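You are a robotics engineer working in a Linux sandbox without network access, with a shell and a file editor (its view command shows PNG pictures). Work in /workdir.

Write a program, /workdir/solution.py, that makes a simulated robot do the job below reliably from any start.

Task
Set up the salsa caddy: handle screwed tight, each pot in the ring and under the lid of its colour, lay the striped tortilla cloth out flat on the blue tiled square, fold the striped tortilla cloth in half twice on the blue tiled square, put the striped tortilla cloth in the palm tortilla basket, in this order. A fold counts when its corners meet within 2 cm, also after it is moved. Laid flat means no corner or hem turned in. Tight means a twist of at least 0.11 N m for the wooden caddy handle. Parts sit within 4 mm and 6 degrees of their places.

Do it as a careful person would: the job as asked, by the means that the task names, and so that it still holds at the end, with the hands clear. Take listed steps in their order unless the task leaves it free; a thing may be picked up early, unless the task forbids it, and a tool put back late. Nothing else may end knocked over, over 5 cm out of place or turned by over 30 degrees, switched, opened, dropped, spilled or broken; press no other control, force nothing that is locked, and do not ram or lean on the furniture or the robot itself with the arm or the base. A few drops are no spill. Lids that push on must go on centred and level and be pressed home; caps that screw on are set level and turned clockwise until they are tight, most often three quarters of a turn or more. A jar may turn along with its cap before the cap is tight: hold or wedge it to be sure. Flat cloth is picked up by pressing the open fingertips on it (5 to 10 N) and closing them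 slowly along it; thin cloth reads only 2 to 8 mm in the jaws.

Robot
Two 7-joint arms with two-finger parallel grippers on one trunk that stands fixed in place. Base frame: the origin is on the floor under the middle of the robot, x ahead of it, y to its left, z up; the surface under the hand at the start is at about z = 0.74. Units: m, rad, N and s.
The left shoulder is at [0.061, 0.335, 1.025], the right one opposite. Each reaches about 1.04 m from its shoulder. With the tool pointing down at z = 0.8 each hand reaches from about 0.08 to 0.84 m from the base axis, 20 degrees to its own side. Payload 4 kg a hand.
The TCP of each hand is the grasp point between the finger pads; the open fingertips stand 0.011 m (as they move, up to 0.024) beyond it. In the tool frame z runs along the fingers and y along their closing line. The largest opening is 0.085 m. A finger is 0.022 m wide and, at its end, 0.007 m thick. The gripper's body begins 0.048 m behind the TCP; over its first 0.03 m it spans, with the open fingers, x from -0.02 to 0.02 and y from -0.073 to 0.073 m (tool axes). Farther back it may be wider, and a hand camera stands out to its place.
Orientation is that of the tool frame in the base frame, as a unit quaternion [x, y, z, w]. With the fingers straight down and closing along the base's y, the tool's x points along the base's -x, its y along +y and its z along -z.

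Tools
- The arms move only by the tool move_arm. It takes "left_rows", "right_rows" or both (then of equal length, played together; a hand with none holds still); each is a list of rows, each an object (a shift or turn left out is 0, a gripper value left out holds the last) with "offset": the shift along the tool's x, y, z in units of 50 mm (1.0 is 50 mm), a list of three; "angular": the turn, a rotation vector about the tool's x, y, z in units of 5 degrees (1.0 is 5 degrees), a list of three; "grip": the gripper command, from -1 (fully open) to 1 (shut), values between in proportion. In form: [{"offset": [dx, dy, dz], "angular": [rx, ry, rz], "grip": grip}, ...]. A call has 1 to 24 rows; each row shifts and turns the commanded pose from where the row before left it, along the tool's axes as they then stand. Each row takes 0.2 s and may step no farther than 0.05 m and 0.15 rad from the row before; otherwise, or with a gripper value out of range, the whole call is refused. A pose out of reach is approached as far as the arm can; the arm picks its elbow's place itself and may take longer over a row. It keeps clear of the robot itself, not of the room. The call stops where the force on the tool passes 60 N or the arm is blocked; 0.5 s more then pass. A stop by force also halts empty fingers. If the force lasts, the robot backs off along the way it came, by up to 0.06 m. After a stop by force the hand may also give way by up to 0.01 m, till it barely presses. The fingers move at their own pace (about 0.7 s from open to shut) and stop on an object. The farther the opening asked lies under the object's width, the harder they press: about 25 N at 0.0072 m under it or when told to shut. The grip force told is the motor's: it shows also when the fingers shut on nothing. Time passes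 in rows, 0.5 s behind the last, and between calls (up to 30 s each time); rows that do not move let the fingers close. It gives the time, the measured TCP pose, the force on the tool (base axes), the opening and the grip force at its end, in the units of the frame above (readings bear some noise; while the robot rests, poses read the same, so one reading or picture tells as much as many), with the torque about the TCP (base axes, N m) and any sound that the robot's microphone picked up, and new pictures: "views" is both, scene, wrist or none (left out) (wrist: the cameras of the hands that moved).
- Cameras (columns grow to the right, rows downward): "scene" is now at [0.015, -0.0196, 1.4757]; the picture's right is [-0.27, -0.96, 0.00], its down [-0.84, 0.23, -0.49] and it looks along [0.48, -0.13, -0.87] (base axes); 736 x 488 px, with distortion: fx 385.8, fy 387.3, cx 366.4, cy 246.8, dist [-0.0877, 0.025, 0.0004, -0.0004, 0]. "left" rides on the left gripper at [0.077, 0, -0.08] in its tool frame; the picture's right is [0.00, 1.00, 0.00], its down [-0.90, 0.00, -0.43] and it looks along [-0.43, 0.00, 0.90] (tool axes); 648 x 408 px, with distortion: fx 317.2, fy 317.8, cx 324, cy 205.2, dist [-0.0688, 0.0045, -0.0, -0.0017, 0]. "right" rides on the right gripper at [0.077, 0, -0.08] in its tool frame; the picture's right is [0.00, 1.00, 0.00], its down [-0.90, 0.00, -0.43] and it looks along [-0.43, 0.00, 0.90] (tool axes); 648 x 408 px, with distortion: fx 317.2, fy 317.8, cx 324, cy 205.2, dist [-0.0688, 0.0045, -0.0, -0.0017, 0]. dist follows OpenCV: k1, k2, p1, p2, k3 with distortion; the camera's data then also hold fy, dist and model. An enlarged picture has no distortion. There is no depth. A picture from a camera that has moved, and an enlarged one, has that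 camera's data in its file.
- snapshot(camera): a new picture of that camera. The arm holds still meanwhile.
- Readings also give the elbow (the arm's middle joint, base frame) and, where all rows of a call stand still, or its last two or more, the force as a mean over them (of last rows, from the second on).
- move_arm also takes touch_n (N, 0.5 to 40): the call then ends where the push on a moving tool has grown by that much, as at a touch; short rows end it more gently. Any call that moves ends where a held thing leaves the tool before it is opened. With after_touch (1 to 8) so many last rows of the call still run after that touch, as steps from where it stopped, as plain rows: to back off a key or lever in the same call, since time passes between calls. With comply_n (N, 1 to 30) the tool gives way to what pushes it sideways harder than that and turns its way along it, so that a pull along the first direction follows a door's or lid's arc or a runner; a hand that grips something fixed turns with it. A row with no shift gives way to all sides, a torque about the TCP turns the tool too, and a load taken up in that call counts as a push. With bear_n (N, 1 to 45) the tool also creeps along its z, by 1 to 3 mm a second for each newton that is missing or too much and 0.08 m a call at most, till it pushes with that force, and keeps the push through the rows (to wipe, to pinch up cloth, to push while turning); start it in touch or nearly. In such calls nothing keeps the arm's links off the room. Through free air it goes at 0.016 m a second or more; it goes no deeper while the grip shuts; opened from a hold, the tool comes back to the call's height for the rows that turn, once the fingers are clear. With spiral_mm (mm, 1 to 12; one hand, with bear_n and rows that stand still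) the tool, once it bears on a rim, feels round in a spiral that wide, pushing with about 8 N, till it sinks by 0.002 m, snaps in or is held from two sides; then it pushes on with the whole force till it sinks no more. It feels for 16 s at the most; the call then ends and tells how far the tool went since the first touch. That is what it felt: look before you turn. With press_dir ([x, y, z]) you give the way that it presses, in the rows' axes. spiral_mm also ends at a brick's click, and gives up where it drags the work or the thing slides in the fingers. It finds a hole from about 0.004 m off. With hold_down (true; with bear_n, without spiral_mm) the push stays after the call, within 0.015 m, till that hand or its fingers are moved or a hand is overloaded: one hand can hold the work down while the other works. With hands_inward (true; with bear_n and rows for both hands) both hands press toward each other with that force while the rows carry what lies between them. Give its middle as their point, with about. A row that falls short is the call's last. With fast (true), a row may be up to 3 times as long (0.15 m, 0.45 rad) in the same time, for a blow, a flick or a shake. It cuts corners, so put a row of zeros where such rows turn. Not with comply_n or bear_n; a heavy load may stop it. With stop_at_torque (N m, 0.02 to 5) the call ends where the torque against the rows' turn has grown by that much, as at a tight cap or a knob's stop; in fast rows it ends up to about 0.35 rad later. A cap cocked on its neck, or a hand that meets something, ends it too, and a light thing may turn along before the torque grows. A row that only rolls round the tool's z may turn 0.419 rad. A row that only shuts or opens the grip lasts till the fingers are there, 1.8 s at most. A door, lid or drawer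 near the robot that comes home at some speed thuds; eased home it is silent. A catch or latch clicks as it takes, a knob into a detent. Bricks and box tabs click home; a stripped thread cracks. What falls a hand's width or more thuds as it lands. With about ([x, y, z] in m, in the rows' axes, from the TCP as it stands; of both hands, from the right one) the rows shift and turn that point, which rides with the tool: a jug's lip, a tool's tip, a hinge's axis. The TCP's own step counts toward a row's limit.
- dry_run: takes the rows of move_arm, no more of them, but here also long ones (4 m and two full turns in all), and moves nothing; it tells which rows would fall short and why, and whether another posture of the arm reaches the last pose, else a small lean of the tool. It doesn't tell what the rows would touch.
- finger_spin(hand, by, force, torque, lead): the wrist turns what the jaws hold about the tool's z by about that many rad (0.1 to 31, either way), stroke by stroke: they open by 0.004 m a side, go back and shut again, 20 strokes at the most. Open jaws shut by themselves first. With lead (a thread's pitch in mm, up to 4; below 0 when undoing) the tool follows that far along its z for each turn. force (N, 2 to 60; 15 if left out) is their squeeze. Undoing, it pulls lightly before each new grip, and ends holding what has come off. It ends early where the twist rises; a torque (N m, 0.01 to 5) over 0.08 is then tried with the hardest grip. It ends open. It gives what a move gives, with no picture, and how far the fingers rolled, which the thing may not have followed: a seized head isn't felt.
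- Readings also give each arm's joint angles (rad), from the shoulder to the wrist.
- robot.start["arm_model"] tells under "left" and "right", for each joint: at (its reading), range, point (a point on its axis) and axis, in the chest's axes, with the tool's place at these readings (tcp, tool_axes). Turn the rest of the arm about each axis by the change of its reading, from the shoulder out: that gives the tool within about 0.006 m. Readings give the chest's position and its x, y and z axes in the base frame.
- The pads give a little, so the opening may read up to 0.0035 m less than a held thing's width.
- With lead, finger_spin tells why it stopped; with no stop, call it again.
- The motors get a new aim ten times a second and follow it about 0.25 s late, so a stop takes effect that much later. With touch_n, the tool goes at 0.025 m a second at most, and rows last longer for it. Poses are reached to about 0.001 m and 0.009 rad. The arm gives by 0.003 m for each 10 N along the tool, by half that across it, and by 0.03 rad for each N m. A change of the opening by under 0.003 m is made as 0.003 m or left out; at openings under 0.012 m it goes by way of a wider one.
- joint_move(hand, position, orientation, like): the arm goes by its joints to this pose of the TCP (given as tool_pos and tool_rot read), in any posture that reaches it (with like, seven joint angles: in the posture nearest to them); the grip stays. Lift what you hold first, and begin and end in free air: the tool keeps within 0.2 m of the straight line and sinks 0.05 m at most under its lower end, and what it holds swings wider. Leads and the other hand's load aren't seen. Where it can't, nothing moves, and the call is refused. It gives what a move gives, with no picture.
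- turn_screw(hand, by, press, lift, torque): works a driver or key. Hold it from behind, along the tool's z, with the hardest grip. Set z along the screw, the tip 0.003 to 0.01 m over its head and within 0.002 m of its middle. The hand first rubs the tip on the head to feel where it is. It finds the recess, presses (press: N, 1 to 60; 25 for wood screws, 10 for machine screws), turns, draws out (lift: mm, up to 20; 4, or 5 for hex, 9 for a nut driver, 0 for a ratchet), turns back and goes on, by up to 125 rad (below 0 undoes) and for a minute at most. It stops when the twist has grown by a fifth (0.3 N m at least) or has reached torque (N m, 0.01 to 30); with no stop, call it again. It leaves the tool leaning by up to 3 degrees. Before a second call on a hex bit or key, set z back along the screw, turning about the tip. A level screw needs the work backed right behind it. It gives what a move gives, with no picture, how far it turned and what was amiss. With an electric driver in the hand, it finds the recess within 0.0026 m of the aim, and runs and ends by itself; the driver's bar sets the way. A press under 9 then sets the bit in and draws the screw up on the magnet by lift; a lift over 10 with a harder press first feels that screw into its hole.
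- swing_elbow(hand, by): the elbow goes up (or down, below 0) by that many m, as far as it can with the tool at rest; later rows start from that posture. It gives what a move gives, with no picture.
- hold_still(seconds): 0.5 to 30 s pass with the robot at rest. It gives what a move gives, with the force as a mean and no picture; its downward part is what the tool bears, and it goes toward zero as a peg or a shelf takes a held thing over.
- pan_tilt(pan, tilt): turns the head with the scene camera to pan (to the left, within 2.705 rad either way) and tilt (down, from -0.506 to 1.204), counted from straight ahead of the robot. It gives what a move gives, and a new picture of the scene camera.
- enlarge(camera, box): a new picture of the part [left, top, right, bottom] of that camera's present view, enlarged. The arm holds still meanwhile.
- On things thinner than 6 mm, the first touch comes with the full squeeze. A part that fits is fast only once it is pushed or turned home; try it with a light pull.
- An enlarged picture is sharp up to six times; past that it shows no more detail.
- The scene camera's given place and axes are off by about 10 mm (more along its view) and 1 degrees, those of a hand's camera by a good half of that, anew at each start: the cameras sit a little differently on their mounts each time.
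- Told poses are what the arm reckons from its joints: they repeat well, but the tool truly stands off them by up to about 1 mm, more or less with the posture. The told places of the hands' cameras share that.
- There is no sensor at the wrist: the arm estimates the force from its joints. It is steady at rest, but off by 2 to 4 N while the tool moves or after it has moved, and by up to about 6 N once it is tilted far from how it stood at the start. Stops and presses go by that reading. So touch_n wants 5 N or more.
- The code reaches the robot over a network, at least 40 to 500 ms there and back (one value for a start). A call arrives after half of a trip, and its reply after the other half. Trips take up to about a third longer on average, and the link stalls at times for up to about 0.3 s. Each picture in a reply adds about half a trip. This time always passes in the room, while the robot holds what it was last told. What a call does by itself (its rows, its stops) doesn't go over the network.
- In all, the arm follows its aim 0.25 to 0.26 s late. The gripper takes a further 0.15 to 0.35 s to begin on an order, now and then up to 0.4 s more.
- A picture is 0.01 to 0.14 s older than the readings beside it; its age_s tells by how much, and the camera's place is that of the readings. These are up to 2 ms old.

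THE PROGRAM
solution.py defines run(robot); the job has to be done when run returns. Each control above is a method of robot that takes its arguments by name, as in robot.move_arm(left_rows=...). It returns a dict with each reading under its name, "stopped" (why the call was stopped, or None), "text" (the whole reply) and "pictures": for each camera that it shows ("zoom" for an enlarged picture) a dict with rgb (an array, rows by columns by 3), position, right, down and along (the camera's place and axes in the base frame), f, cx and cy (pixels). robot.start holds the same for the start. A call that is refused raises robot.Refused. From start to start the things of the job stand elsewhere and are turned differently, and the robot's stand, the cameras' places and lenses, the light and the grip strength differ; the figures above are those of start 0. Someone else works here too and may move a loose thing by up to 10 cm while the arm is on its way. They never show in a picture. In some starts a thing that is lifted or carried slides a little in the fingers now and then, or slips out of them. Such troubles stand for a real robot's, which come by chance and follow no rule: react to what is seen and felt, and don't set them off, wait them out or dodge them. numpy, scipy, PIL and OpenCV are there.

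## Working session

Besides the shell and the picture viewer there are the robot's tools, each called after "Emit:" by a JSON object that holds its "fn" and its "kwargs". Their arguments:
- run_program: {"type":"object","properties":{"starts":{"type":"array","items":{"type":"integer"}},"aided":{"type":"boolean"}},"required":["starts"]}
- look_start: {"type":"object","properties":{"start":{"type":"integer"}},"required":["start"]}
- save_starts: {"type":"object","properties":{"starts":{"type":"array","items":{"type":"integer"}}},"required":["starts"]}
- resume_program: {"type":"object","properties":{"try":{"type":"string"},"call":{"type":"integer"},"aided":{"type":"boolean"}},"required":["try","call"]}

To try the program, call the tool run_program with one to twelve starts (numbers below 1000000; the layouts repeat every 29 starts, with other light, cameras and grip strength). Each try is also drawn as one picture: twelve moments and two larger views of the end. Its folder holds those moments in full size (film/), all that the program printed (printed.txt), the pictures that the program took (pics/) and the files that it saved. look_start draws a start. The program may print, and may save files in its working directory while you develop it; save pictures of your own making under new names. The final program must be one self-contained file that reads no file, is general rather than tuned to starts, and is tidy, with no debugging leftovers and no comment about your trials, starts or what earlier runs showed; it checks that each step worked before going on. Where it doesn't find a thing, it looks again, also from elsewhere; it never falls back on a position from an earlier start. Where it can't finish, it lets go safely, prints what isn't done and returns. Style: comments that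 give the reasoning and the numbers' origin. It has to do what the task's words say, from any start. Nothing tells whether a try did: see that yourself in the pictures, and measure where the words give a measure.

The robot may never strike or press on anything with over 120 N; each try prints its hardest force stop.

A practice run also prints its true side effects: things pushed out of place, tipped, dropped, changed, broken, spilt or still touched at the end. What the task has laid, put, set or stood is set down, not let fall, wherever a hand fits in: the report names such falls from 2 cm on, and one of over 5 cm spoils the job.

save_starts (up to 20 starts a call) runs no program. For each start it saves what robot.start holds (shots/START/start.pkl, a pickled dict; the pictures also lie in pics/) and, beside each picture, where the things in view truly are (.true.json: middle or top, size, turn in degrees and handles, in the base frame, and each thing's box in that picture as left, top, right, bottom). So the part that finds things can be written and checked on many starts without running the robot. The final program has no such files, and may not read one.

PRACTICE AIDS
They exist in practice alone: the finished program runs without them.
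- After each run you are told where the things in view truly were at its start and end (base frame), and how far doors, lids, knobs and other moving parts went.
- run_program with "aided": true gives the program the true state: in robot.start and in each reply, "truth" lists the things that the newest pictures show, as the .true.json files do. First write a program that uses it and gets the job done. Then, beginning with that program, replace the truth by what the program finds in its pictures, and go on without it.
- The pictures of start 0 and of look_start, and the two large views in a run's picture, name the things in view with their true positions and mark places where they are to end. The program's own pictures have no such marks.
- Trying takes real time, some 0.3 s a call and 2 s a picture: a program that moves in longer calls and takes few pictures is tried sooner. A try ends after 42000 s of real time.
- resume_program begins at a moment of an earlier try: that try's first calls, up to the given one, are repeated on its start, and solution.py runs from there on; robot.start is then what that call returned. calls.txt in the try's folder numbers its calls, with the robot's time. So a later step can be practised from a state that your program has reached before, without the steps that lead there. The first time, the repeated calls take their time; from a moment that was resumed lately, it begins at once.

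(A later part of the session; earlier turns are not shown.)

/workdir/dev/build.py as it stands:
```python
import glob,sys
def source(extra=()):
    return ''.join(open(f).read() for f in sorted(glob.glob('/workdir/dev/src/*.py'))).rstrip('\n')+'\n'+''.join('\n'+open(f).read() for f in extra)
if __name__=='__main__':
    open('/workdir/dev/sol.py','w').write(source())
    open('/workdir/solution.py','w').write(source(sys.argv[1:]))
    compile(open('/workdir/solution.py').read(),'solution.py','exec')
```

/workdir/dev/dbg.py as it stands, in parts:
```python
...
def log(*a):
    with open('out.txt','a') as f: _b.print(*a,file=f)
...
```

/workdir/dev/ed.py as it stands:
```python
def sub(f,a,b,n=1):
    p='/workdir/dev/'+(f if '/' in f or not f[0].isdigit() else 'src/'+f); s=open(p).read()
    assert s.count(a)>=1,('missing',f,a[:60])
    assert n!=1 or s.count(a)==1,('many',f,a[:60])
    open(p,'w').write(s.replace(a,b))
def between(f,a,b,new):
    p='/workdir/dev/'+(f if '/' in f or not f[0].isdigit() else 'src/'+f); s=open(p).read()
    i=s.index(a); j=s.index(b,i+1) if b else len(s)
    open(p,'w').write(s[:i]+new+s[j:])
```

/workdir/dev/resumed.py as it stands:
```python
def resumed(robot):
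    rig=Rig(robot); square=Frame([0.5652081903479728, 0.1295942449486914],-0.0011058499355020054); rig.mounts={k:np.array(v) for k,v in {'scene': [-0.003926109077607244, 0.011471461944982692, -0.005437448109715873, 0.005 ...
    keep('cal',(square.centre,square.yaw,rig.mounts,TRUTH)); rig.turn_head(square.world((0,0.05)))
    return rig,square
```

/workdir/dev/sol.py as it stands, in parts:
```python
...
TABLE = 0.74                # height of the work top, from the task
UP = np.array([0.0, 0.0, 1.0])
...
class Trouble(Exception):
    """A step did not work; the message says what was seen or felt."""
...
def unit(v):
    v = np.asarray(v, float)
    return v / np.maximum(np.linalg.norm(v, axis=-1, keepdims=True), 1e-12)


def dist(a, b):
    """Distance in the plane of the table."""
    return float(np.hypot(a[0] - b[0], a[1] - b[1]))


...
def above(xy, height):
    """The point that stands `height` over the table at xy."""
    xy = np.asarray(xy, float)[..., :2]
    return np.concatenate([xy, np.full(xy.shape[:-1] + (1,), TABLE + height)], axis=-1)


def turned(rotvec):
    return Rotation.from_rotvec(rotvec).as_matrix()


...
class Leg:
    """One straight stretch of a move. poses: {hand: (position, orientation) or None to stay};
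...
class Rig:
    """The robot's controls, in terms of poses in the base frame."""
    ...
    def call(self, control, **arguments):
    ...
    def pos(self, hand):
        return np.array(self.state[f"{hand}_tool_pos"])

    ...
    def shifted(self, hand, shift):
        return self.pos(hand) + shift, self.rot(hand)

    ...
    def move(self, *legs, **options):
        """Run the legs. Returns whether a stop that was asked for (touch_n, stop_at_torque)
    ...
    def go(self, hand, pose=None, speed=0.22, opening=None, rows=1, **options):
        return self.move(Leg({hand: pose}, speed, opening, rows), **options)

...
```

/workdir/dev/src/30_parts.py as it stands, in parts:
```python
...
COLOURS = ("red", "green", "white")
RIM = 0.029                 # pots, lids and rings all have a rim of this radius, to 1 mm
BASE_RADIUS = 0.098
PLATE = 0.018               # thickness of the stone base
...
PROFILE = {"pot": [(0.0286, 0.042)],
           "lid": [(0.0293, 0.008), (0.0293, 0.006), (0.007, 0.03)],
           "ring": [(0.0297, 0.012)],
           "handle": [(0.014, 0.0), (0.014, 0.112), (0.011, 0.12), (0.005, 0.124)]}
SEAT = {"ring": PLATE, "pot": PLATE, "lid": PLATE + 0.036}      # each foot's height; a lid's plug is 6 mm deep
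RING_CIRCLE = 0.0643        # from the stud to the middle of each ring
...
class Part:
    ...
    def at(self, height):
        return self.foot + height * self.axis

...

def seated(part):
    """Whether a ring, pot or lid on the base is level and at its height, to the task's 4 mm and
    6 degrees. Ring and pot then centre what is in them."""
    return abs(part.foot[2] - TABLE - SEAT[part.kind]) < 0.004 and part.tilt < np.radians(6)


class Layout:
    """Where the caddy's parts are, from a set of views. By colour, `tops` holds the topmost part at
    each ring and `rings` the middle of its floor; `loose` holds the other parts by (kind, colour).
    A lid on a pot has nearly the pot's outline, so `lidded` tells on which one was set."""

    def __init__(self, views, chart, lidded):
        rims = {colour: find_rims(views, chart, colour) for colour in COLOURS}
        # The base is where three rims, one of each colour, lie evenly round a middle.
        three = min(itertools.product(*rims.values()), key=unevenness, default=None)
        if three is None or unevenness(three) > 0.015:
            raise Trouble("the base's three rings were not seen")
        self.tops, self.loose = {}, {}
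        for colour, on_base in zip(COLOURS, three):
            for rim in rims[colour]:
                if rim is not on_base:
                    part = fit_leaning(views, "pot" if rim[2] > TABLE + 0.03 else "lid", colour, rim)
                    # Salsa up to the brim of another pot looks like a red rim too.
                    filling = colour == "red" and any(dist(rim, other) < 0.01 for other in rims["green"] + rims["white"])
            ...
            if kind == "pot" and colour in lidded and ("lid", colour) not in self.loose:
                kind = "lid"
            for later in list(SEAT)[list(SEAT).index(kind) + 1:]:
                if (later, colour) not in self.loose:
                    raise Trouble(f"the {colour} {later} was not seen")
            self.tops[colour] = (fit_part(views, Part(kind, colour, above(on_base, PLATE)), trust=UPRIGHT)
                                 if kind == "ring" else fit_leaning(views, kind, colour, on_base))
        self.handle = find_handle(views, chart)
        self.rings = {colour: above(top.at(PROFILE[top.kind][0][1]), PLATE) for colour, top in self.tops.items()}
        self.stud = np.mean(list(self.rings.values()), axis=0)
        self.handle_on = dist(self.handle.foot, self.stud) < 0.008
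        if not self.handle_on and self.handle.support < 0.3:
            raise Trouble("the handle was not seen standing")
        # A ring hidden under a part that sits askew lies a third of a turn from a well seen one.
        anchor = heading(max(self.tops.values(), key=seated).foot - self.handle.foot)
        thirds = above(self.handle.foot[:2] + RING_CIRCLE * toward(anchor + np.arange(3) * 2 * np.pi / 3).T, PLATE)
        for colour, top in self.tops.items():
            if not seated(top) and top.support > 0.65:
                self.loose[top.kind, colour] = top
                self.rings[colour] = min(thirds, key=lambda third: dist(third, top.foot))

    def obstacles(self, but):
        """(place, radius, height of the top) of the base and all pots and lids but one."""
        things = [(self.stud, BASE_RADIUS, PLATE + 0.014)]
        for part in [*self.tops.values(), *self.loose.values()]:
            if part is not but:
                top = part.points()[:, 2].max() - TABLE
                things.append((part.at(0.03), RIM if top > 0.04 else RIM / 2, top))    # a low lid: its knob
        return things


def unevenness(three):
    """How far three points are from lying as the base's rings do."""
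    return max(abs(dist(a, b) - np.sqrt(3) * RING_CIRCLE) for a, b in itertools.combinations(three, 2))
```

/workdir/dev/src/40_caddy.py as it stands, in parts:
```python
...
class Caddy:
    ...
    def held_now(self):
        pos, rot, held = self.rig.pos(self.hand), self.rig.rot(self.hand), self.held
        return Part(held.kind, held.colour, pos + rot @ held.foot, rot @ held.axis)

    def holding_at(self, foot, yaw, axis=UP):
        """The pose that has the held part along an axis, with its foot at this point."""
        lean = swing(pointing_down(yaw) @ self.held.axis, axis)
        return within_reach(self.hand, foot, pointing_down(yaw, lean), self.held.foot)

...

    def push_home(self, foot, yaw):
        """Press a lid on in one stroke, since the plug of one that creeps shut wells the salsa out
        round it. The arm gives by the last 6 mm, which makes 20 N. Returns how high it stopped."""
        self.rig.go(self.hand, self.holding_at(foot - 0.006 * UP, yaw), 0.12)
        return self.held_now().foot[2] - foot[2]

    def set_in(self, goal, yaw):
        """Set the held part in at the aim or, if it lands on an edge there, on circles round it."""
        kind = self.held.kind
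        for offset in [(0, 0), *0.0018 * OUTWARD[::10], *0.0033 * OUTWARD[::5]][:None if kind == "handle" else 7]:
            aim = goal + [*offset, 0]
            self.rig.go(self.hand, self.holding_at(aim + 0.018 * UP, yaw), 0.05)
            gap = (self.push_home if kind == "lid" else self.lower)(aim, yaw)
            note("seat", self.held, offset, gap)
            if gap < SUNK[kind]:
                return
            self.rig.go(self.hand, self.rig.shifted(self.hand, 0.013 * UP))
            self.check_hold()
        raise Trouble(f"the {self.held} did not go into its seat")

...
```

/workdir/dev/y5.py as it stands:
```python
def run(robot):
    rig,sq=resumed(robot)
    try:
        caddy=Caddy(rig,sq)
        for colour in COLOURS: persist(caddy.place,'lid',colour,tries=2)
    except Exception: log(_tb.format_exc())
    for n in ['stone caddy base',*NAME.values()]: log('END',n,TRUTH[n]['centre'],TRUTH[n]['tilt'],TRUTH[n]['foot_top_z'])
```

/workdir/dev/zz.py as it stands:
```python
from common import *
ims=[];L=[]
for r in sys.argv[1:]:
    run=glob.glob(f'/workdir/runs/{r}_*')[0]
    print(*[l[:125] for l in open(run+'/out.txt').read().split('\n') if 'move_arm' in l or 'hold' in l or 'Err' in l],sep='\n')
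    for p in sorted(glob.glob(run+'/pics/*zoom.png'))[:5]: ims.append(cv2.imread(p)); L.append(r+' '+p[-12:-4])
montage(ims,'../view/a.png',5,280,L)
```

View /workdir/view/a.png

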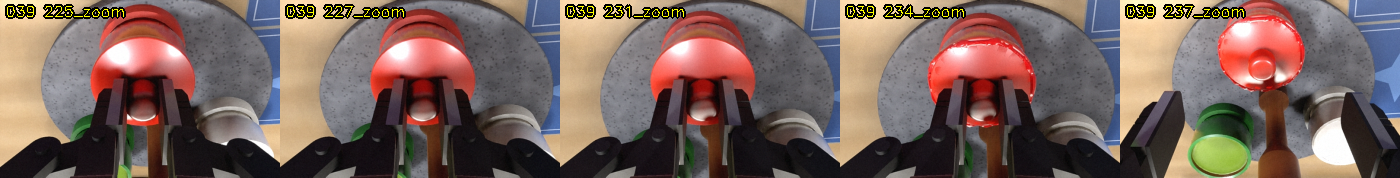

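```bash
cd /workdir/runs/032_start85 && ls film && cat calls.txt | tail -12 | cut -c1-200 && tail -12 solution.py && python3 -c "
import cv2
im=cv2.imread('film.png'); cv2.imwrite('/workdir/view/a.png',cv2.resize(im[600:,640:],None,fx=1.6,fy=1.6,interpolation=cv2.INTER_CUBIC))"
```

```text
00_527s.png
01_527s.png
02_527s.png
03_527s.png
04_527s.png
05_527s.png
06_546s.png
07_546s.png
08_546s.png
09_546s.png
10_546s.png
11_546s.png
183 526.3 s move_arm
184 526.9 s snapshot
185 528.3 s move_arm
186 528.9 s enlarge
187 530.3 s move_arm
188 530.8 s enlarge
189 532.6 s move_arm
190 533.1 s enlarge
191 535.4 s move_arm
192 535.9 s enlarge
193 545.1 s hold_still
194 545.6 s enlarge
    if PEEK: [rig.snap(h) for h in HANDS]

MODE='fast'
def run(robot):
    rig=Rig(robot); h='right'
    z=lambda:rig.call('enlarge',camera=h,box=[204,140,444,360])
    z()
    if MODE=='drop': rig.go(h,rig.shifted(h,-.012*UP),.02)
    if MODE=='slow': rig.go(h,rig.shifted(h,-.011*UP),.02); rig.go(h,rig.shifted(h,-.007*UP),.0007)
    if MODE=='fast': rig.go(h,rig.shifted(h,-.02*UP),.11)
    z(); rig.go(h,opening=.036); z()
    rig.go(h,rig.shifted(h,.04*UP),.05,opening=.08); z(); rig.call('hold_still',seconds=8); z()
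```

View /workdir/view/a.png

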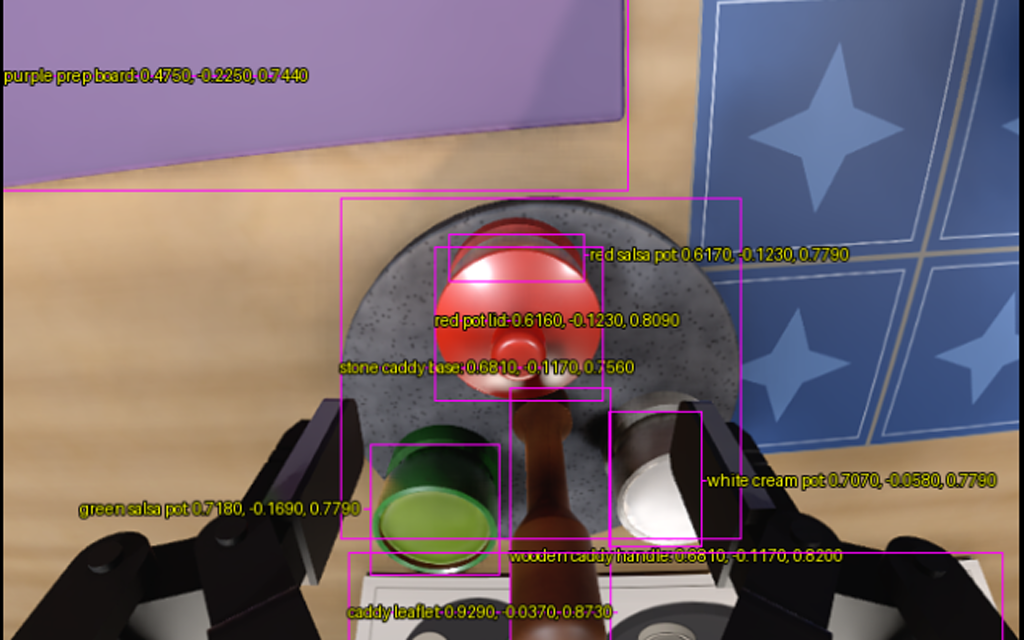

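```bash
cd /workdir/dev && cat > y4.py <<'E'
def run(robot):
    rig=Rig(robot); h='right'
    z=lambda:rig.call('enlarge',camera=h,box=[204,140,444,360])
    rot=rig.rot(h); seat=np.append(rig.pos(h)[:2],.8332); out=rot[:,0]
    H=seat+.0285*out+(0.8-seat[2])*UP
    def pose(t,dz,du=0):
        R=turned(t*np.cross(UP,out)); return H+R@(seat-H)+dz*UP+du*out,R@rot
    exec(CODE)
    z(); rig.go(h,opening=.036)
    rig.go(h,rig.shifted(h,.04*UP),.2,opening=.08); z()
E
echo "CODE='rig.go(h,rig.shifted(h,-.0205*UP),.11)'" > code.py; python3 build.py dbg.py code.py y4.py; rm code.py
```

```text
(no output)
```

Emit:
{"fn": "resume_program", "kwargs": {"try": "028_start85", "call": 185}}

```text
start 85: the program ran to its end; ended at 535 s after 5 calls; force stops 0; side effects: none; picture: runs/040_start85/film.png
truly, at the start (base frame, m): stone caddy base middle [0.68, -0.072, 0.756], turned 96.0 degrees; red salsa pot middle [0.515, -0.111, 0.769], turned -90.0 degrees; red pot lid middle [0.42, -0.361, 0.763], turned -171.0 degrees; green salsa pot middle [0.515, -0.189, 0.769], turned -90.0 degrees; green pot lid middle [0.435, -0.267, 0.763], turned -90.0 degrees; white cream pot middle [0.566, -0.276, 0.766], turned 142.0 degrees; white pot lid middle [0.424, -0.057, 0.759], turned -80.0 degrees; wooden caddy handle middle [0.505, -0.345, 0.81], turned -90.0 degrees; striped tortilla cloth middle [0.807, 0.51, 0.759], its own corners [[0.893, 0.436, 0.745], [0.862, 0.518, 0.741], [0.799, 0.525, 0.777], [0.853, 0.456, 0.788]], 20% lying open; blue tiled square top [0.565, 0.13, 0.74], turned 90.0 degrees; tortilla basket top [0.497, 0.453, 0.745], turned -94.0 degrees; purple prep board middle [0.475, -0.225, 0.744], turned -90.0 degrees; palm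 tortilla basket middle [0.497, 0.453, 0.76], turned -94.0 degrees; caddy leaflet middle [0.929, -0.037, 0.873], turned -94.0 degrees
truly, at the end (base frame, m): stone caddy base middle [0.681, -0.117, 0.756], turned 96.0 degrees; red salsa pot middle [0.617, -0.123, 0.779], turned -40.0 degrees; red pot lid middle [0.616, -0.123, 0.809], turned -118.0 degrees; green salsa pot middle [0.718, -0.169, 0.779], turned -93.0 degrees; green pot lid middle [0.435, -0.267, 0.763], turned -90.0 degrees; white cream pot middle [0.707, -0.058, 0.779], turned 158.0 degrees; white pot lid middle [0.424, -0.057, 0.759], turned -80.0 degrees; wooden caddy handle middle [0.681, -0.117, 0.82], turned -60.0 degrees; striped tortilla cloth middle [0.807, 0.51, 0.759], its own corners [[0.893, 0.436, 0.745], [0.862, 0.518, 0.741], [0.799, 0.525, 0.777], [0.853, 0.456, 0.788]], 20% lying open; blue tiled square top [0.565, 0.13, 0.74], turned 90.0 degrees; tortilla basket top [0.497, 0.453, 0.745], turned -94.0 degrees; purple prep board middle [0.475, -0.225, 0.744], turned -90.0 degrees; palm tortilla basket middle [0.497, 0.453, 0.76], turned -94.0 degrees; caddy leaflet middle [0.929, -0.037, 0.873], turned -94.0 degrees
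```

```bash
cd /workdir/dev && echo "CODE='rig.go(h,pose(0,.04),.11); rig.go(h,pose(0,-.004),.25)'" > c0.py; python3 build.py dbg.py c0.py y4.py
```

```text
(no output)
```

Emit:
{"fn": "resume_program", "kwargs": {"try": "028_start85", "call": 185}}

```text
start 85: the program ran to its end; ended at 537 s after 6 calls; force stops 0; side effects: none; picture: runs/041_start85/film.png
truly, at the start (base frame, m): stone caddy base middle [0.68, -0.072, 0.756], turned 96.0 degrees; red salsa pot middle [0.515, -0.111, 0.769], turned -90.0 degrees; red pot lid middle [0.42, -0.361, 0.763], turned -171.0 degrees; green salsa pot middle [0.515, -0.189, 0.769], turned -90.0 degrees; green pot lid middle [0.435, -0.267, 0.763], turned -90.0 degrees; white cream pot middle [0.566, -0.276, 0.766], turned 142.0 degrees; white pot lid middle [0.424, -0.057, 0.759], turned -80.0 degrees; wooden caddy handle middle [0.505, -0.345, 0.81], turned -90.0 degrees; striped tortilla cloth middle [0.807, 0.51, 0.759], its own corners [[0.893, 0.436, 0.745], [0.862, 0.518, 0.741], [0.799, 0.525, 0.777], [0.853, 0.456, 0.788]], 20% lying open; blue tiled square top [0.565, 0.13, 0.74], turned 90.0 degrees; tortilla basket top [0.497, 0.453, 0.745], turned -94.0 degrees; purple prep board middle [0.475, -0.225, 0.744], turned -90.0 degrees; palm tortilla basket middle [0.497, 0.453, 0.76], turned -94.0 degrees; caddy leaflet middle [0.929, -0.037, 0.873], turned -94.0 degrees
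truly, at the end (base frame, m): stone caddy base middle [0.681, -0.117, 0.756], turned 96.0 degrees; red salsa pot middle [0.617, -0.124, 0.779], turned -41.0 degrees; red pot lid middle [0.617, -0.123, 0.809], turned -118.0 degrees; green salsa pot middle [0.718, -0.169, 0.779], turned -93.0 degrees; green pot lid middle [0.435, -0.267, 0.763], turned -90.0 degrees; white cream pot middle [0.707, -0.058, 0.779], turned 158.0 degrees; white pot lid middle [0.424, -0.057, 0.759], turned -80.0 degrees; wooden caddy handle middle [0.681, -0.117, 0.82], turned -60.0 degrees; striped tortilla cloth middle [0.807, 0.51, 0.759], its own corners [[0.893, 0.436, 0.745], [0.862, 0.518, 0.741], [0.799, 0.525, 0.777], [0.853, 0.456, 0.788]], 20% lying open; blue tiled square top [0.565, 0.13, 0.74], turned 90.0 degrees; tortilla basket top [0.497, 0.453, 0.745], turned -94.0 degrees; purple prep board middle [0.475, -0.225, 0.744], turned -90.0 degrees; palm tortilla basket middle [0.497, 0.453, 0.76], turned -94.0 degrees; caddy leaflet middle [0.929, -0.037, 0.873], turned -94.0 degrees
```

```bash
cd /workdir/dev && python3 zz.py 040 041
```

```text
  #1 move_arm t=529.5 real=13  r[1] p=[0.6172, -0.1235, 0.8325] F=[0.0, 2.8, 3.1] Mz=-0.23 o=0.0176 g=19.8 q7=2.522 e=[0.3811
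  #3 move_arm t=532.3 real=39  r[1] p=[0.617, -0.1236, 0.8325] F=[0.2, 2.8, -0.2] Mz=-0.22 o=0.0364 g=0.0 q7=2.52 e=[0.3811, 
  #4 move_arm t=534.2 real=41  r[2] p=[0.6172, -0.1236, 0.8703] F=[-1.8, 0.0, 0.1] Mz=-0.27 o=0.0799 g=0.1 q7=2.531 e=[0.369,
  #1 move_arm t=529.9 real=3  r[2] p=[0.617, -0.1238, 0.8738] F=[2.8, 0.4, -0.1] Mz=-0.27 o=0.018 g=19.5 q7=2.534 e=[0.3681, 
  #2 move_arm t=531.1 real=14  r[1] p=[0.6173, -0.1226, 0.8317] F=[-0.8, 0.9, 3.2] Mz=-0.28 o=0.0176 g=20.0 q7=2.515 e=[0.38,
  #4 move_arm t=533.9 real=41  r[1] p=[0.6172, -0.1228, 0.8316] F=[-0.6, -0.6, -0.4] Mz=-0.25 o=0.0364 g=0.0 q7=2.513 e=[0.38
  #5 move_arm t=535.8 real=42  r[2] p=[0.6169, -0.1235, 0.869] F=[0.1, -0.1, -1.9] Mz=-0.32 o=0.0799 g=0.0 q7=2.524 e=[0.3681
```

View /workdir/view/a.png

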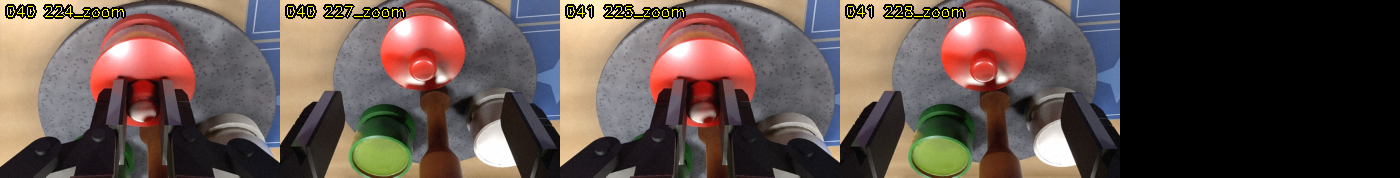

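```bash
cd /workdir/dev && cat > c0.py <<'E'
CODE='''
for up,over in ((40,4),(38,6),(42,2),(35,9),(44,5),(30,4),(32,2),(28,6),(25,4),(22,4),(20,4),(18,6),(15,5),(13.6,10)):
    rig.go(h,pose(0,.012),.03); rig.go(h,pose(0,up/1e3),.1); rig.call('hold_still',seconds=2)
    rig.go(h,pose(0,-over/1e3),.25); log('hold',up,over); z()
'''
E
python3 build.py dbg.py c0.py y4.py; sed -i 's/\[:5\]: ims/[:16]: ims/; s/,5,280,L/,8,190,L/' zz.py
```

```text
(no output)
```

Emit:
{"fn": "resume_program", "kwargs": {"try": "028_start85", "call": 185}}

```text
start 85: the program crashed; ended at 591 s after 39 calls; force stops 1, the hardest at 60 N; side effects: caddy red lid is still touched; picture: runs/042_start85/film.png
truly, at the start (base frame, m): stone caddy base middle [0.68, -0.072, 0.756], turned 96.0 degrees; red salsa pot middle [0.515, -0.111, 0.769], turned -90.0 degrees; red pot lid middle [0.42, -0.361, 0.763], turned -171.0 degrees; green salsa pot middle [0.515, -0.189, 0.769], turned -90.0 degrees; green pot lid middle [0.435, -0.267, 0.763], turned -90.0 degrees; white cream pot middle [0.566, -0.276, 0.766], turned 142.0 degrees; white pot lid middle [0.424, -0.057, 0.759], turned -80.0 degrees; wooden caddy handle middle [0.505, -0.345, 0.81], turned -90.0 degrees; striped tortilla cloth middle [0.807, 0.51, 0.759], its own corners [[0.893, 0.436, 0.745], [0.862, 0.518, 0.741], [0.799, 0.525, 0.777], [0.853, 0.456, 0.788]], 20% lying open; blue tiled square top [0.565, 0.13, 0.74], turned 90.0 degrees; tortilla basket top [0.497, 0.453, 0.745], turned -94.0 degrees; purple prep board middle [0.475, -0.225, 0.744], turned -90.0 degrees; palm tortilla basket middle [0.497, 0.453, 0.76], turned -94.0 degrees; caddy leaflet middle [0.929, -0.037, 0.873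], turned -94.0 degrees
truly, at the end (base frame, m): stone caddy base middle [0.681, -0.117, 0.756], turned 96.0 degrees; red salsa pot middle [0.617, -0.124, 0.779], turned -41.0 degrees; red pot lid middle [0.615, -0.124, 0.809], turned -118.0 degrees; green salsa pot middle [0.718, -0.169, 0.779], turned -93.0 degrees; green pot lid middle [0.435, -0.267, 0.763], turned -90.0 degrees; white cream pot middle [0.707, -0.058, 0.779], turned 158.0 degrees; white pot lid middle [0.424, -0.057, 0.759], turned -80.0 degrees; wooden caddy handle middle [0.681, -0.117, 0.82], turned -60.0 degrees; striped tortilla cloth middle [0.807, 0.51, 0.759], its own corners [[0.893, 0.436, 0.745], [0.862, 0.518, 0.741], [0.799, 0.525, 0.777], [0.853, 0.456, 0.788]], 20% lying open; blue tiled square top [0.565, 0.13, 0.74], turned 90.0 degrees; tortilla basket top [0.497, 0.453, 0.745], turned -94.0 degrees; purple prep board middle [0.475, -0.225, 0.744], turned -90.0 degrees; palm tortilla basket middle [0.497, 0.453, 0.76], turned -94.0 degrees; caddy leaflet middle [0.929, -0.037, 0.873], turned -94.0 degrees
Traceback (most recent call last):
  File "solution.py", line 1804, in run
    exec(CODE)
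    ~~~~^^^^^^
  File "<string>", line 4, in <module>
  File "solution.py", line 447, in go
    return self.move(Leg({hand: pose}, speed, opening, rows), **options)
           ~~~~~~~~~^^^^^^^^^^^^^^^^^^^^^^^^^^^^^^^^^^^^^^^^^^^^^^^^^^^^
  File "solution.py", line 441, in move
    raise (Slipped if "left the tool" in reply["stopped"] else Trouble)(reply["stopped"])
<run_path>.Trouble: stopped in row 1 (right hand): the force on the tool passed its limit at 60 N (the readings are from after the stop); the commanded pose is now the measured one
```

```bash
cd /workdir/dev && python3 zz.py 042 | grep -B1 "^hold" | grep -v "^--" | cut -c1-100
```

```text
  #4 move_arm t=535.1 real=19  r[1] p=[0.6177, -0.1229, 0.8316] F=[0.7, 0.4, 2.4] Mz=-0.25 o=0.0176 
hold 40 4
  #9 move_arm t=543.2 real=106  r[1] p=[0.6185, -0.1239, 0.8315] F=[-0.3, 1.9, 7.6] Mz=-0.39 o=0.017
hold 38 6
  #14 move_arm t=551.2 real=210  r[1] p=[0.6164, -0.1229, 0.8318] F=[1.5, 0.1, 0.2] Mz=-0.19 o=0.017
hold 42 2
  #19 move_arm t=559.1 real=313  r[1] p=[0.6181, -0.1223, 0.8315] F=[-0.9, 0.2, 11.1] Mz=-0.23 o=0.0
hold 35 9
  #24 move_arm t=567.1 real=416  r[1] p=[0.618, -0.1231, 0.8317] F=[-0.1, -0.2, 4.9] Mz=-0.24 o=0.01
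hold 44 5
  #29 move_arm t=575.1 real=481  r[1] p=[0.6173, -0.1226, 0.8315] F=[-1.6, -0.3, 3.2] Mz=-0.21 o=0.0
hold 30 4
  #34 move_arm t=583.2 real=532  r[1] p=[0.6171, -0.1233, 0.832] F=[0.5, 0.8, 2.0] Mz=-0.26 o=0.0176
hold 32 2
```

View /workdir/view/a.png

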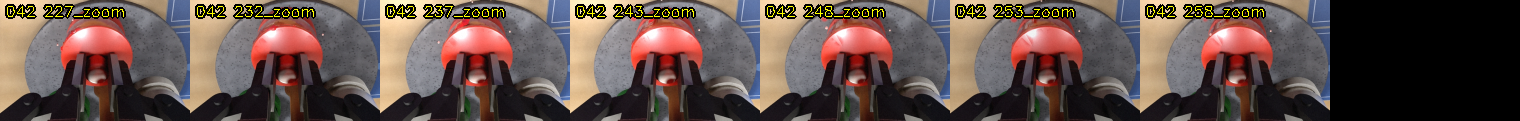

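```bash
cd /workdir/dev && cat > c0.py <<'E'
CODE='''
for up,stop in ((25,8),(25,4),(50,8),(50,5),(50,3)):
    rig.go(h,pose(0,up/1e3),.1); rig.call('hold_still',seconds=1)
    rig.go(h,pose(0,stop/1e3),.25); log('hold',up,stop); z(); rig.call('hold_still',seconds=3)
rig.go(h,pose(0,.05),.1)
rig.move(Leg({h:pose(0,.003)},.25),Leg({h:pose(0,-.002)},.015))
'''
E
python3 build.py dbg.py c0.py y4.py; sed -i 's/,8,190,L/,7,220,L/' zz.py
```

```text
(no output)
```

Emit:
{"fn": "resume_program", "kwargs": {"try": "028_start85", "call": 185}}

```text
start 85: the program ran to its end; ended at 587 s after 31 calls; force stops 0; side effects: none; picture: runs/043_start85/film.png
truly, at the start (base frame, m): stone caddy base middle [0.68, -0.072, 0.756], turned 96.0 degrees; red salsa pot middle [0.515, -0.111, 0.769], turned -90.0 degrees; red pot lid middle [0.42, -0.361, 0.763], turned -171.0 degrees; green salsa pot middle [0.515, -0.189, 0.769], turned -90.0 degrees; green pot lid middle [0.435, -0.267, 0.763], turned -90.0 degrees; white cream pot middle [0.566, -0.276, 0.766], turned 142.0 degrees; white pot lid middle [0.424, -0.057, 0.759], turned -80.0 degrees; wooden caddy handle middle [0.505, -0.345, 0.81], turned -90.0 degrees; striped tortilla cloth middle [0.807, 0.51, 0.759], its own corners [[0.893, 0.436, 0.745], [0.862, 0.518, 0.741], [0.799, 0.525, 0.777], [0.853, 0.456, 0.788]], 20% lying open; blue tiled square top [0.565, 0.13, 0.74], turned 90.0 degrees; tortilla basket top [0.497, 0.453, 0.745], turned -94.0 degrees; purple prep board middle [0.475, -0.225, 0.744], turned -90.0 degrees; palm tortilla basket middle [0.497, 0.453, 0.76], turned -94.0 degrees; caddy leaflet middle [0.929, -0.037, 0.873], turned -94.0 degrees
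truly, at the end (base frame, m): stone caddy base middle [0.681, -0.117, 0.756], turned 96.0 degrees; red salsa pot middle [0.617, -0.124, 0.779], turned -42.0 degrees; red pot lid middle [0.617, -0.123, 0.809], turned -118.0 degrees; green salsa pot middle [0.718, -0.169, 0.779], turned -93.0 degrees; green pot lid middle [0.435, -0.267, 0.763], turned -90.0 degrees; white cream pot middle [0.707, -0.058, 0.779], turned 158.0 degrees; white pot lid middle [0.424, -0.057, 0.759], turned -80.0 degrees; wooden caddy handle middle [0.681, -0.117, 0.82], turned -60.0 degrees; striped tortilla cloth middle [0.807, 0.51, 0.759], its own corners [[0.893, 0.436, 0.745], [0.862, 0.518, 0.741], [0.799, 0.525, 0.777], [0.853, 0.456, 0.788]], 20% lying open; blue tiled square top [0.565, 0.13, 0.74], turned 90.0 degrees; tortilla basket top [0.497, 0.453, 0.745], turned -94.0 degrees; purple prep board middle [0.475, -0.225, 0.744], turned -90.0 degrees; palm tortilla basket middle [0.497, 0.453, 0.76], turned -94.0 degrees; caddy leaflet middle [0.929, -0.037, 0.873], turned -94.0 degrees
```

```bash
cd /workdir/dev && python3 zz.py 043 | cut -c1-90
```

```text
  #1 move_arm t=529.5 real=3  r[1] p=[0.6172, -0.124, 0.8586] F=[1.0, 2.3, -1.2] Mz=-0.26 
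  #2 hold_still t=531.5 real=5 {'seconds': 1}  
  #3 move_arm t=532.7 real=7  r[1] p=[0.6172, -0.1235, 0.8412] F=[1.5, 0.0, -1.0] Mz=-0.14
hold 25 8
  #5 hold_still t=537.4 real=13 {'seconds': 3}  
  #6 move_arm t=538.6 real=15  r[1] p=[0.6166, -0.1241, 0.858] F=[3.1, -1.3, -2.9] Mz=-0.1
  #7 hold_still t=540.6 real=17 {'seconds': 1}  
  #8 move_arm t=541.8 real=19  r[1] p=[0.617, -0.1232, 0.8383] F=[-0.4, 1.1, -1.4] Mz=-0.1
hold 25 4
  #10 hold_still t=546.5 real=25 {'seconds': 3}  
  #11 move_arm t=548.1 real=27  r[3] p=[0.6171, -0.1236, 0.8839] F=[1.0, 1.2, -1.0] Mz=-0.
  #12 hold_still t=550.1 real=29 {'seconds': 1}  
  #13 move_arm t=552.0 real=32  r[1] p=[0.6175, -0.1231, 0.8424] F=[0.3, 1.3, -2.1] Mz=-0.
hold 50 8
  #15 hold_still t=556.8 real=38 {'seconds': 3}  
  #16 move_arm t=559.1 real=41  r[3] p=[0.6156, -0.1245, 0.8812] F=[1.1, -0.1, 0.8] Mz=-0.
  #17 hold_still t=561.1 real=43 {'seconds': 1}  
  #18 move_arm t=563.1 real=63  r[1] p=[0.6176, -0.1231, 0.8394] F=[1.0, 0.4, -0.2] Mz=-0.
hold 50 5
  #20 hold_still t=567.9 real=70 {'seconds': 3}  
  #21 move_arm t=570.2 real=75  r[3] p=[0.616, -0.1236, 0.8832] F=[1.4, -0.3, -0.2] Mz=-0.
  #22 hold_still t=572.2 real=77 {'seconds': 1}  
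  #23 move_arm t=573.5 real=88  r[1] p=[0.6167, -0.124, 0.8352] F=[0.4, -0.4, -1.0] Mz=-0.
hold 50 3
  #25 hold_still t=578.3 real=107 {'seconds': 3}  
  #26 move_arm t=579.9 real=128  r[3] p=[0.6169, -0.1237, 0.8836] F=[2.1, -1.1, 1.1] Mz=-0
  #27 move_arm t=581.5 real=164  r[3] p=[0.6172, -0.123, 0.8326] F=[0.6, -1.4, 4.0] Mz=-0.
  #29 move_arm t=583.9 real=181  r[1] p=[0.6165, -0.1233, 0.8305] F=[-0.1, -1.1, 0.4] Mz=-
  #30 move_arm t=585.8 real=182  r[2] p=[0.6166, -0.1232, 0.8707] F=[0.2, -0.6, -0.1] Mz=-
```

View /workdir/view/a.png

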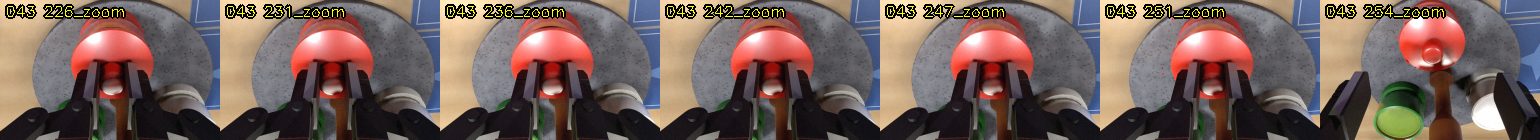

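```bash
cd /workdir/dev && cat > t.py <<'E'
from ed import *
between('40_caddy.py','    def push_home','    def set_in','''    def push_home(self, foot, yaw):
        """The same for a lid. Salsa wells out round the plug of one that creeps shut, so it comes
        down in a single row to 2 mm short of its seat, and is pressed home from there."""
        self.rig.go(self.hand, self.holding_at(foot + 0.049 * UP, yaw), 0.08)
        self.rig.move(*(Leg({self.hand: self.holding_at(foot + height * UP, yaw)}, speed)
                        for height, speed in ((0.002, 0.249), (-0.003, 0.015))))
        return self.held_now().foot[2] - foot[2]

''')
between('30_parts.py','def seated(part)','class Layout','''def askew(part):
    """Whether a clearly seen pot or lid on the base misses the task's 4 mm and 6 degrees."""
    return part.support > 0.85 and (abs(part.foot[2] - TABLE - SEAT[part.kind]) > 0.004 or part.tilt > np.radians(6))


def evened(rings, colour):
    """The rings' places, with that of one colour reckoned from the other two."""
    first, second = (ring for other, ring in rings.items() if other != colour)
    normal = np.cross(unit(second - first), UP)
    return {**rings, colour: (first + second) / 2 + 1.5 * RING_CIRCLE * normal * np.sign(normal @ (rings[colour] - first))}


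''')
sub('30_parts.py','unevenness(three) > 0.015','unevenness(three) > 0.025')
between('30_parts.py','        self.rings = {colour: above(top.at','    def obstacles','''        self.rings = {colour: above(top.at(PROFILE[top.kind][0][1]), PLATE) for colour, top in self.tops.items()}
        # A part that sits askew or off centre hides its ring: it is the one without which the
        # rings lie best round the handle.
        colour = max(COLOURS, key=lambda colour: askew(self.tops[colour])
                     - dist(sum(evened(self.rings, colour).values()) / 3, self.handle.foot))
        top = self.tops[colour]
        if top.kind != "ring" and (askew(top) or unevenness(self.rings.values()) > 0.006):
            self.rings = evened(self.rings, colour)
            if top.support > 0.7:
                self.loose[top.kind, colour] = top
        self.stud = sum(self.rings.values()) / 3
        self.handle_on = dist(self.handle.foot, self.stud) < 0.008
        if not self.handle_on and self.handle.support < 0.3:
            raise Trouble("the handle was not seen standing")

''')
sub('30_parts.py','''        things = [(self.stud, BASE_RADIUS, PLATE + 0.014)]
''','''        things = [(self.stud, BASE_RADIUS, PLATE + 0.014)]
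        things += [(self.rings[colour], RIM, PLATE + 0.042) for colour, top in self.tops.items() if top.kind == "lid"]
''')
E
python3 t.py; python3 build.py dbg.py resumed.py y5.py
```

```text
(no output)
```

Emit:
{"fn": "resume_program", "kwargs": {"try": "028_start85", "call": 174, "aided": true}}

```text
start 85: the program ran to its end; ended at 703 s after 98 calls; force stops 0; side effects: spilled 7 ml or g; something was spilt; picture: runs/044_start85/film.png
truly, at the start (base frame, m): stone caddy base middle [0.68, -0.072, 0.756], turned 96.0 degrees; red salsa pot middle [0.515, -0.111, 0.769], turned -90.0 degrees; red pot lid middle [0.42, -0.361, 0.763], turned -171.0 degrees; green salsa pot middle [0.515, -0.189, 0.769], turned -90.0 degrees; green pot lid middle [0.435, -0.267, 0.763], turned -90.0 degrees; white cream pot middle [0.566, -0.276, 0.766], turned 142.0 degrees; white pot lid middle [0.424, -0.057, 0.759], turned -80.0 degrees; wooden caddy handle middle [0.505, -0.345, 0.81], turned -90.0 degrees; striped tortilla cloth middle [0.807, 0.51, 0.759], its own corners [[0.893, 0.436, 0.745], [0.862, 0.518, 0.741], [0.799, 0.525, 0.777], [0.853, 0.456, 0.788]], 20% lying open; blue tiled square top [0.565, 0.13, 0.74], turned 90.0 degrees; tortilla basket top [0.497, 0.453, 0.745], turned -94.0 degrees; purple prep board middle [0.475, -0.225, 0.744], turned -90.0 degrees; palm tortilla basket middle [0.497, 0.453, 0.76], turned -94.0 degrees; caddy leaflet middle [0.929, -0.037, 0.873], turned -94.0 degrees
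truly, at the end (base frame, m): stone caddy base middle [0.681, -0.117, 0.756], turned 96.0 degrees; red salsa pot middle [0.617, -0.123, 0.779], turned -40.0 degrees; red pot lid middle [0.618, -0.123, 0.809], turned -118.0 degrees; green salsa pot middle [0.718, -0.169, 0.779], turned -93.0 degrees; green pot lid middle [0.718, -0.169, 0.809], turned -85.0 degrees; white cream pot middle [0.707, -0.058, 0.779], turned 160.0 degrees; white pot lid middle [0.708, -0.057, 0.809], turned -97.0 degrees; wooden caddy handle middle [0.681, -0.117, 0.82], turned -60.0 degrees; striped tortilla cloth middle [0.807, 0.51, 0.759], its own corners [[0.893, 0.436, 0.745], [0.862, 0.518, 0.741], [0.799, 0.525, 0.777], [0.853, 0.456, 0.788]], 20% lying open; blue tiled square top [0.565, 0.13, 0.74], turned 90.0 degrees; tortilla basket top [0.497, 0.453, 0.745], turned -94.0 degrees; palm tortilla basket middle [0.497, 0.453, 0.76], turned -94.0 degrees; caddy leaflet middle [0.929, -0.037, 0.873], turned -94.0 degrees; purple prep board middle [0.475, -0.225, 0.744], turned -90.0 degrees
```

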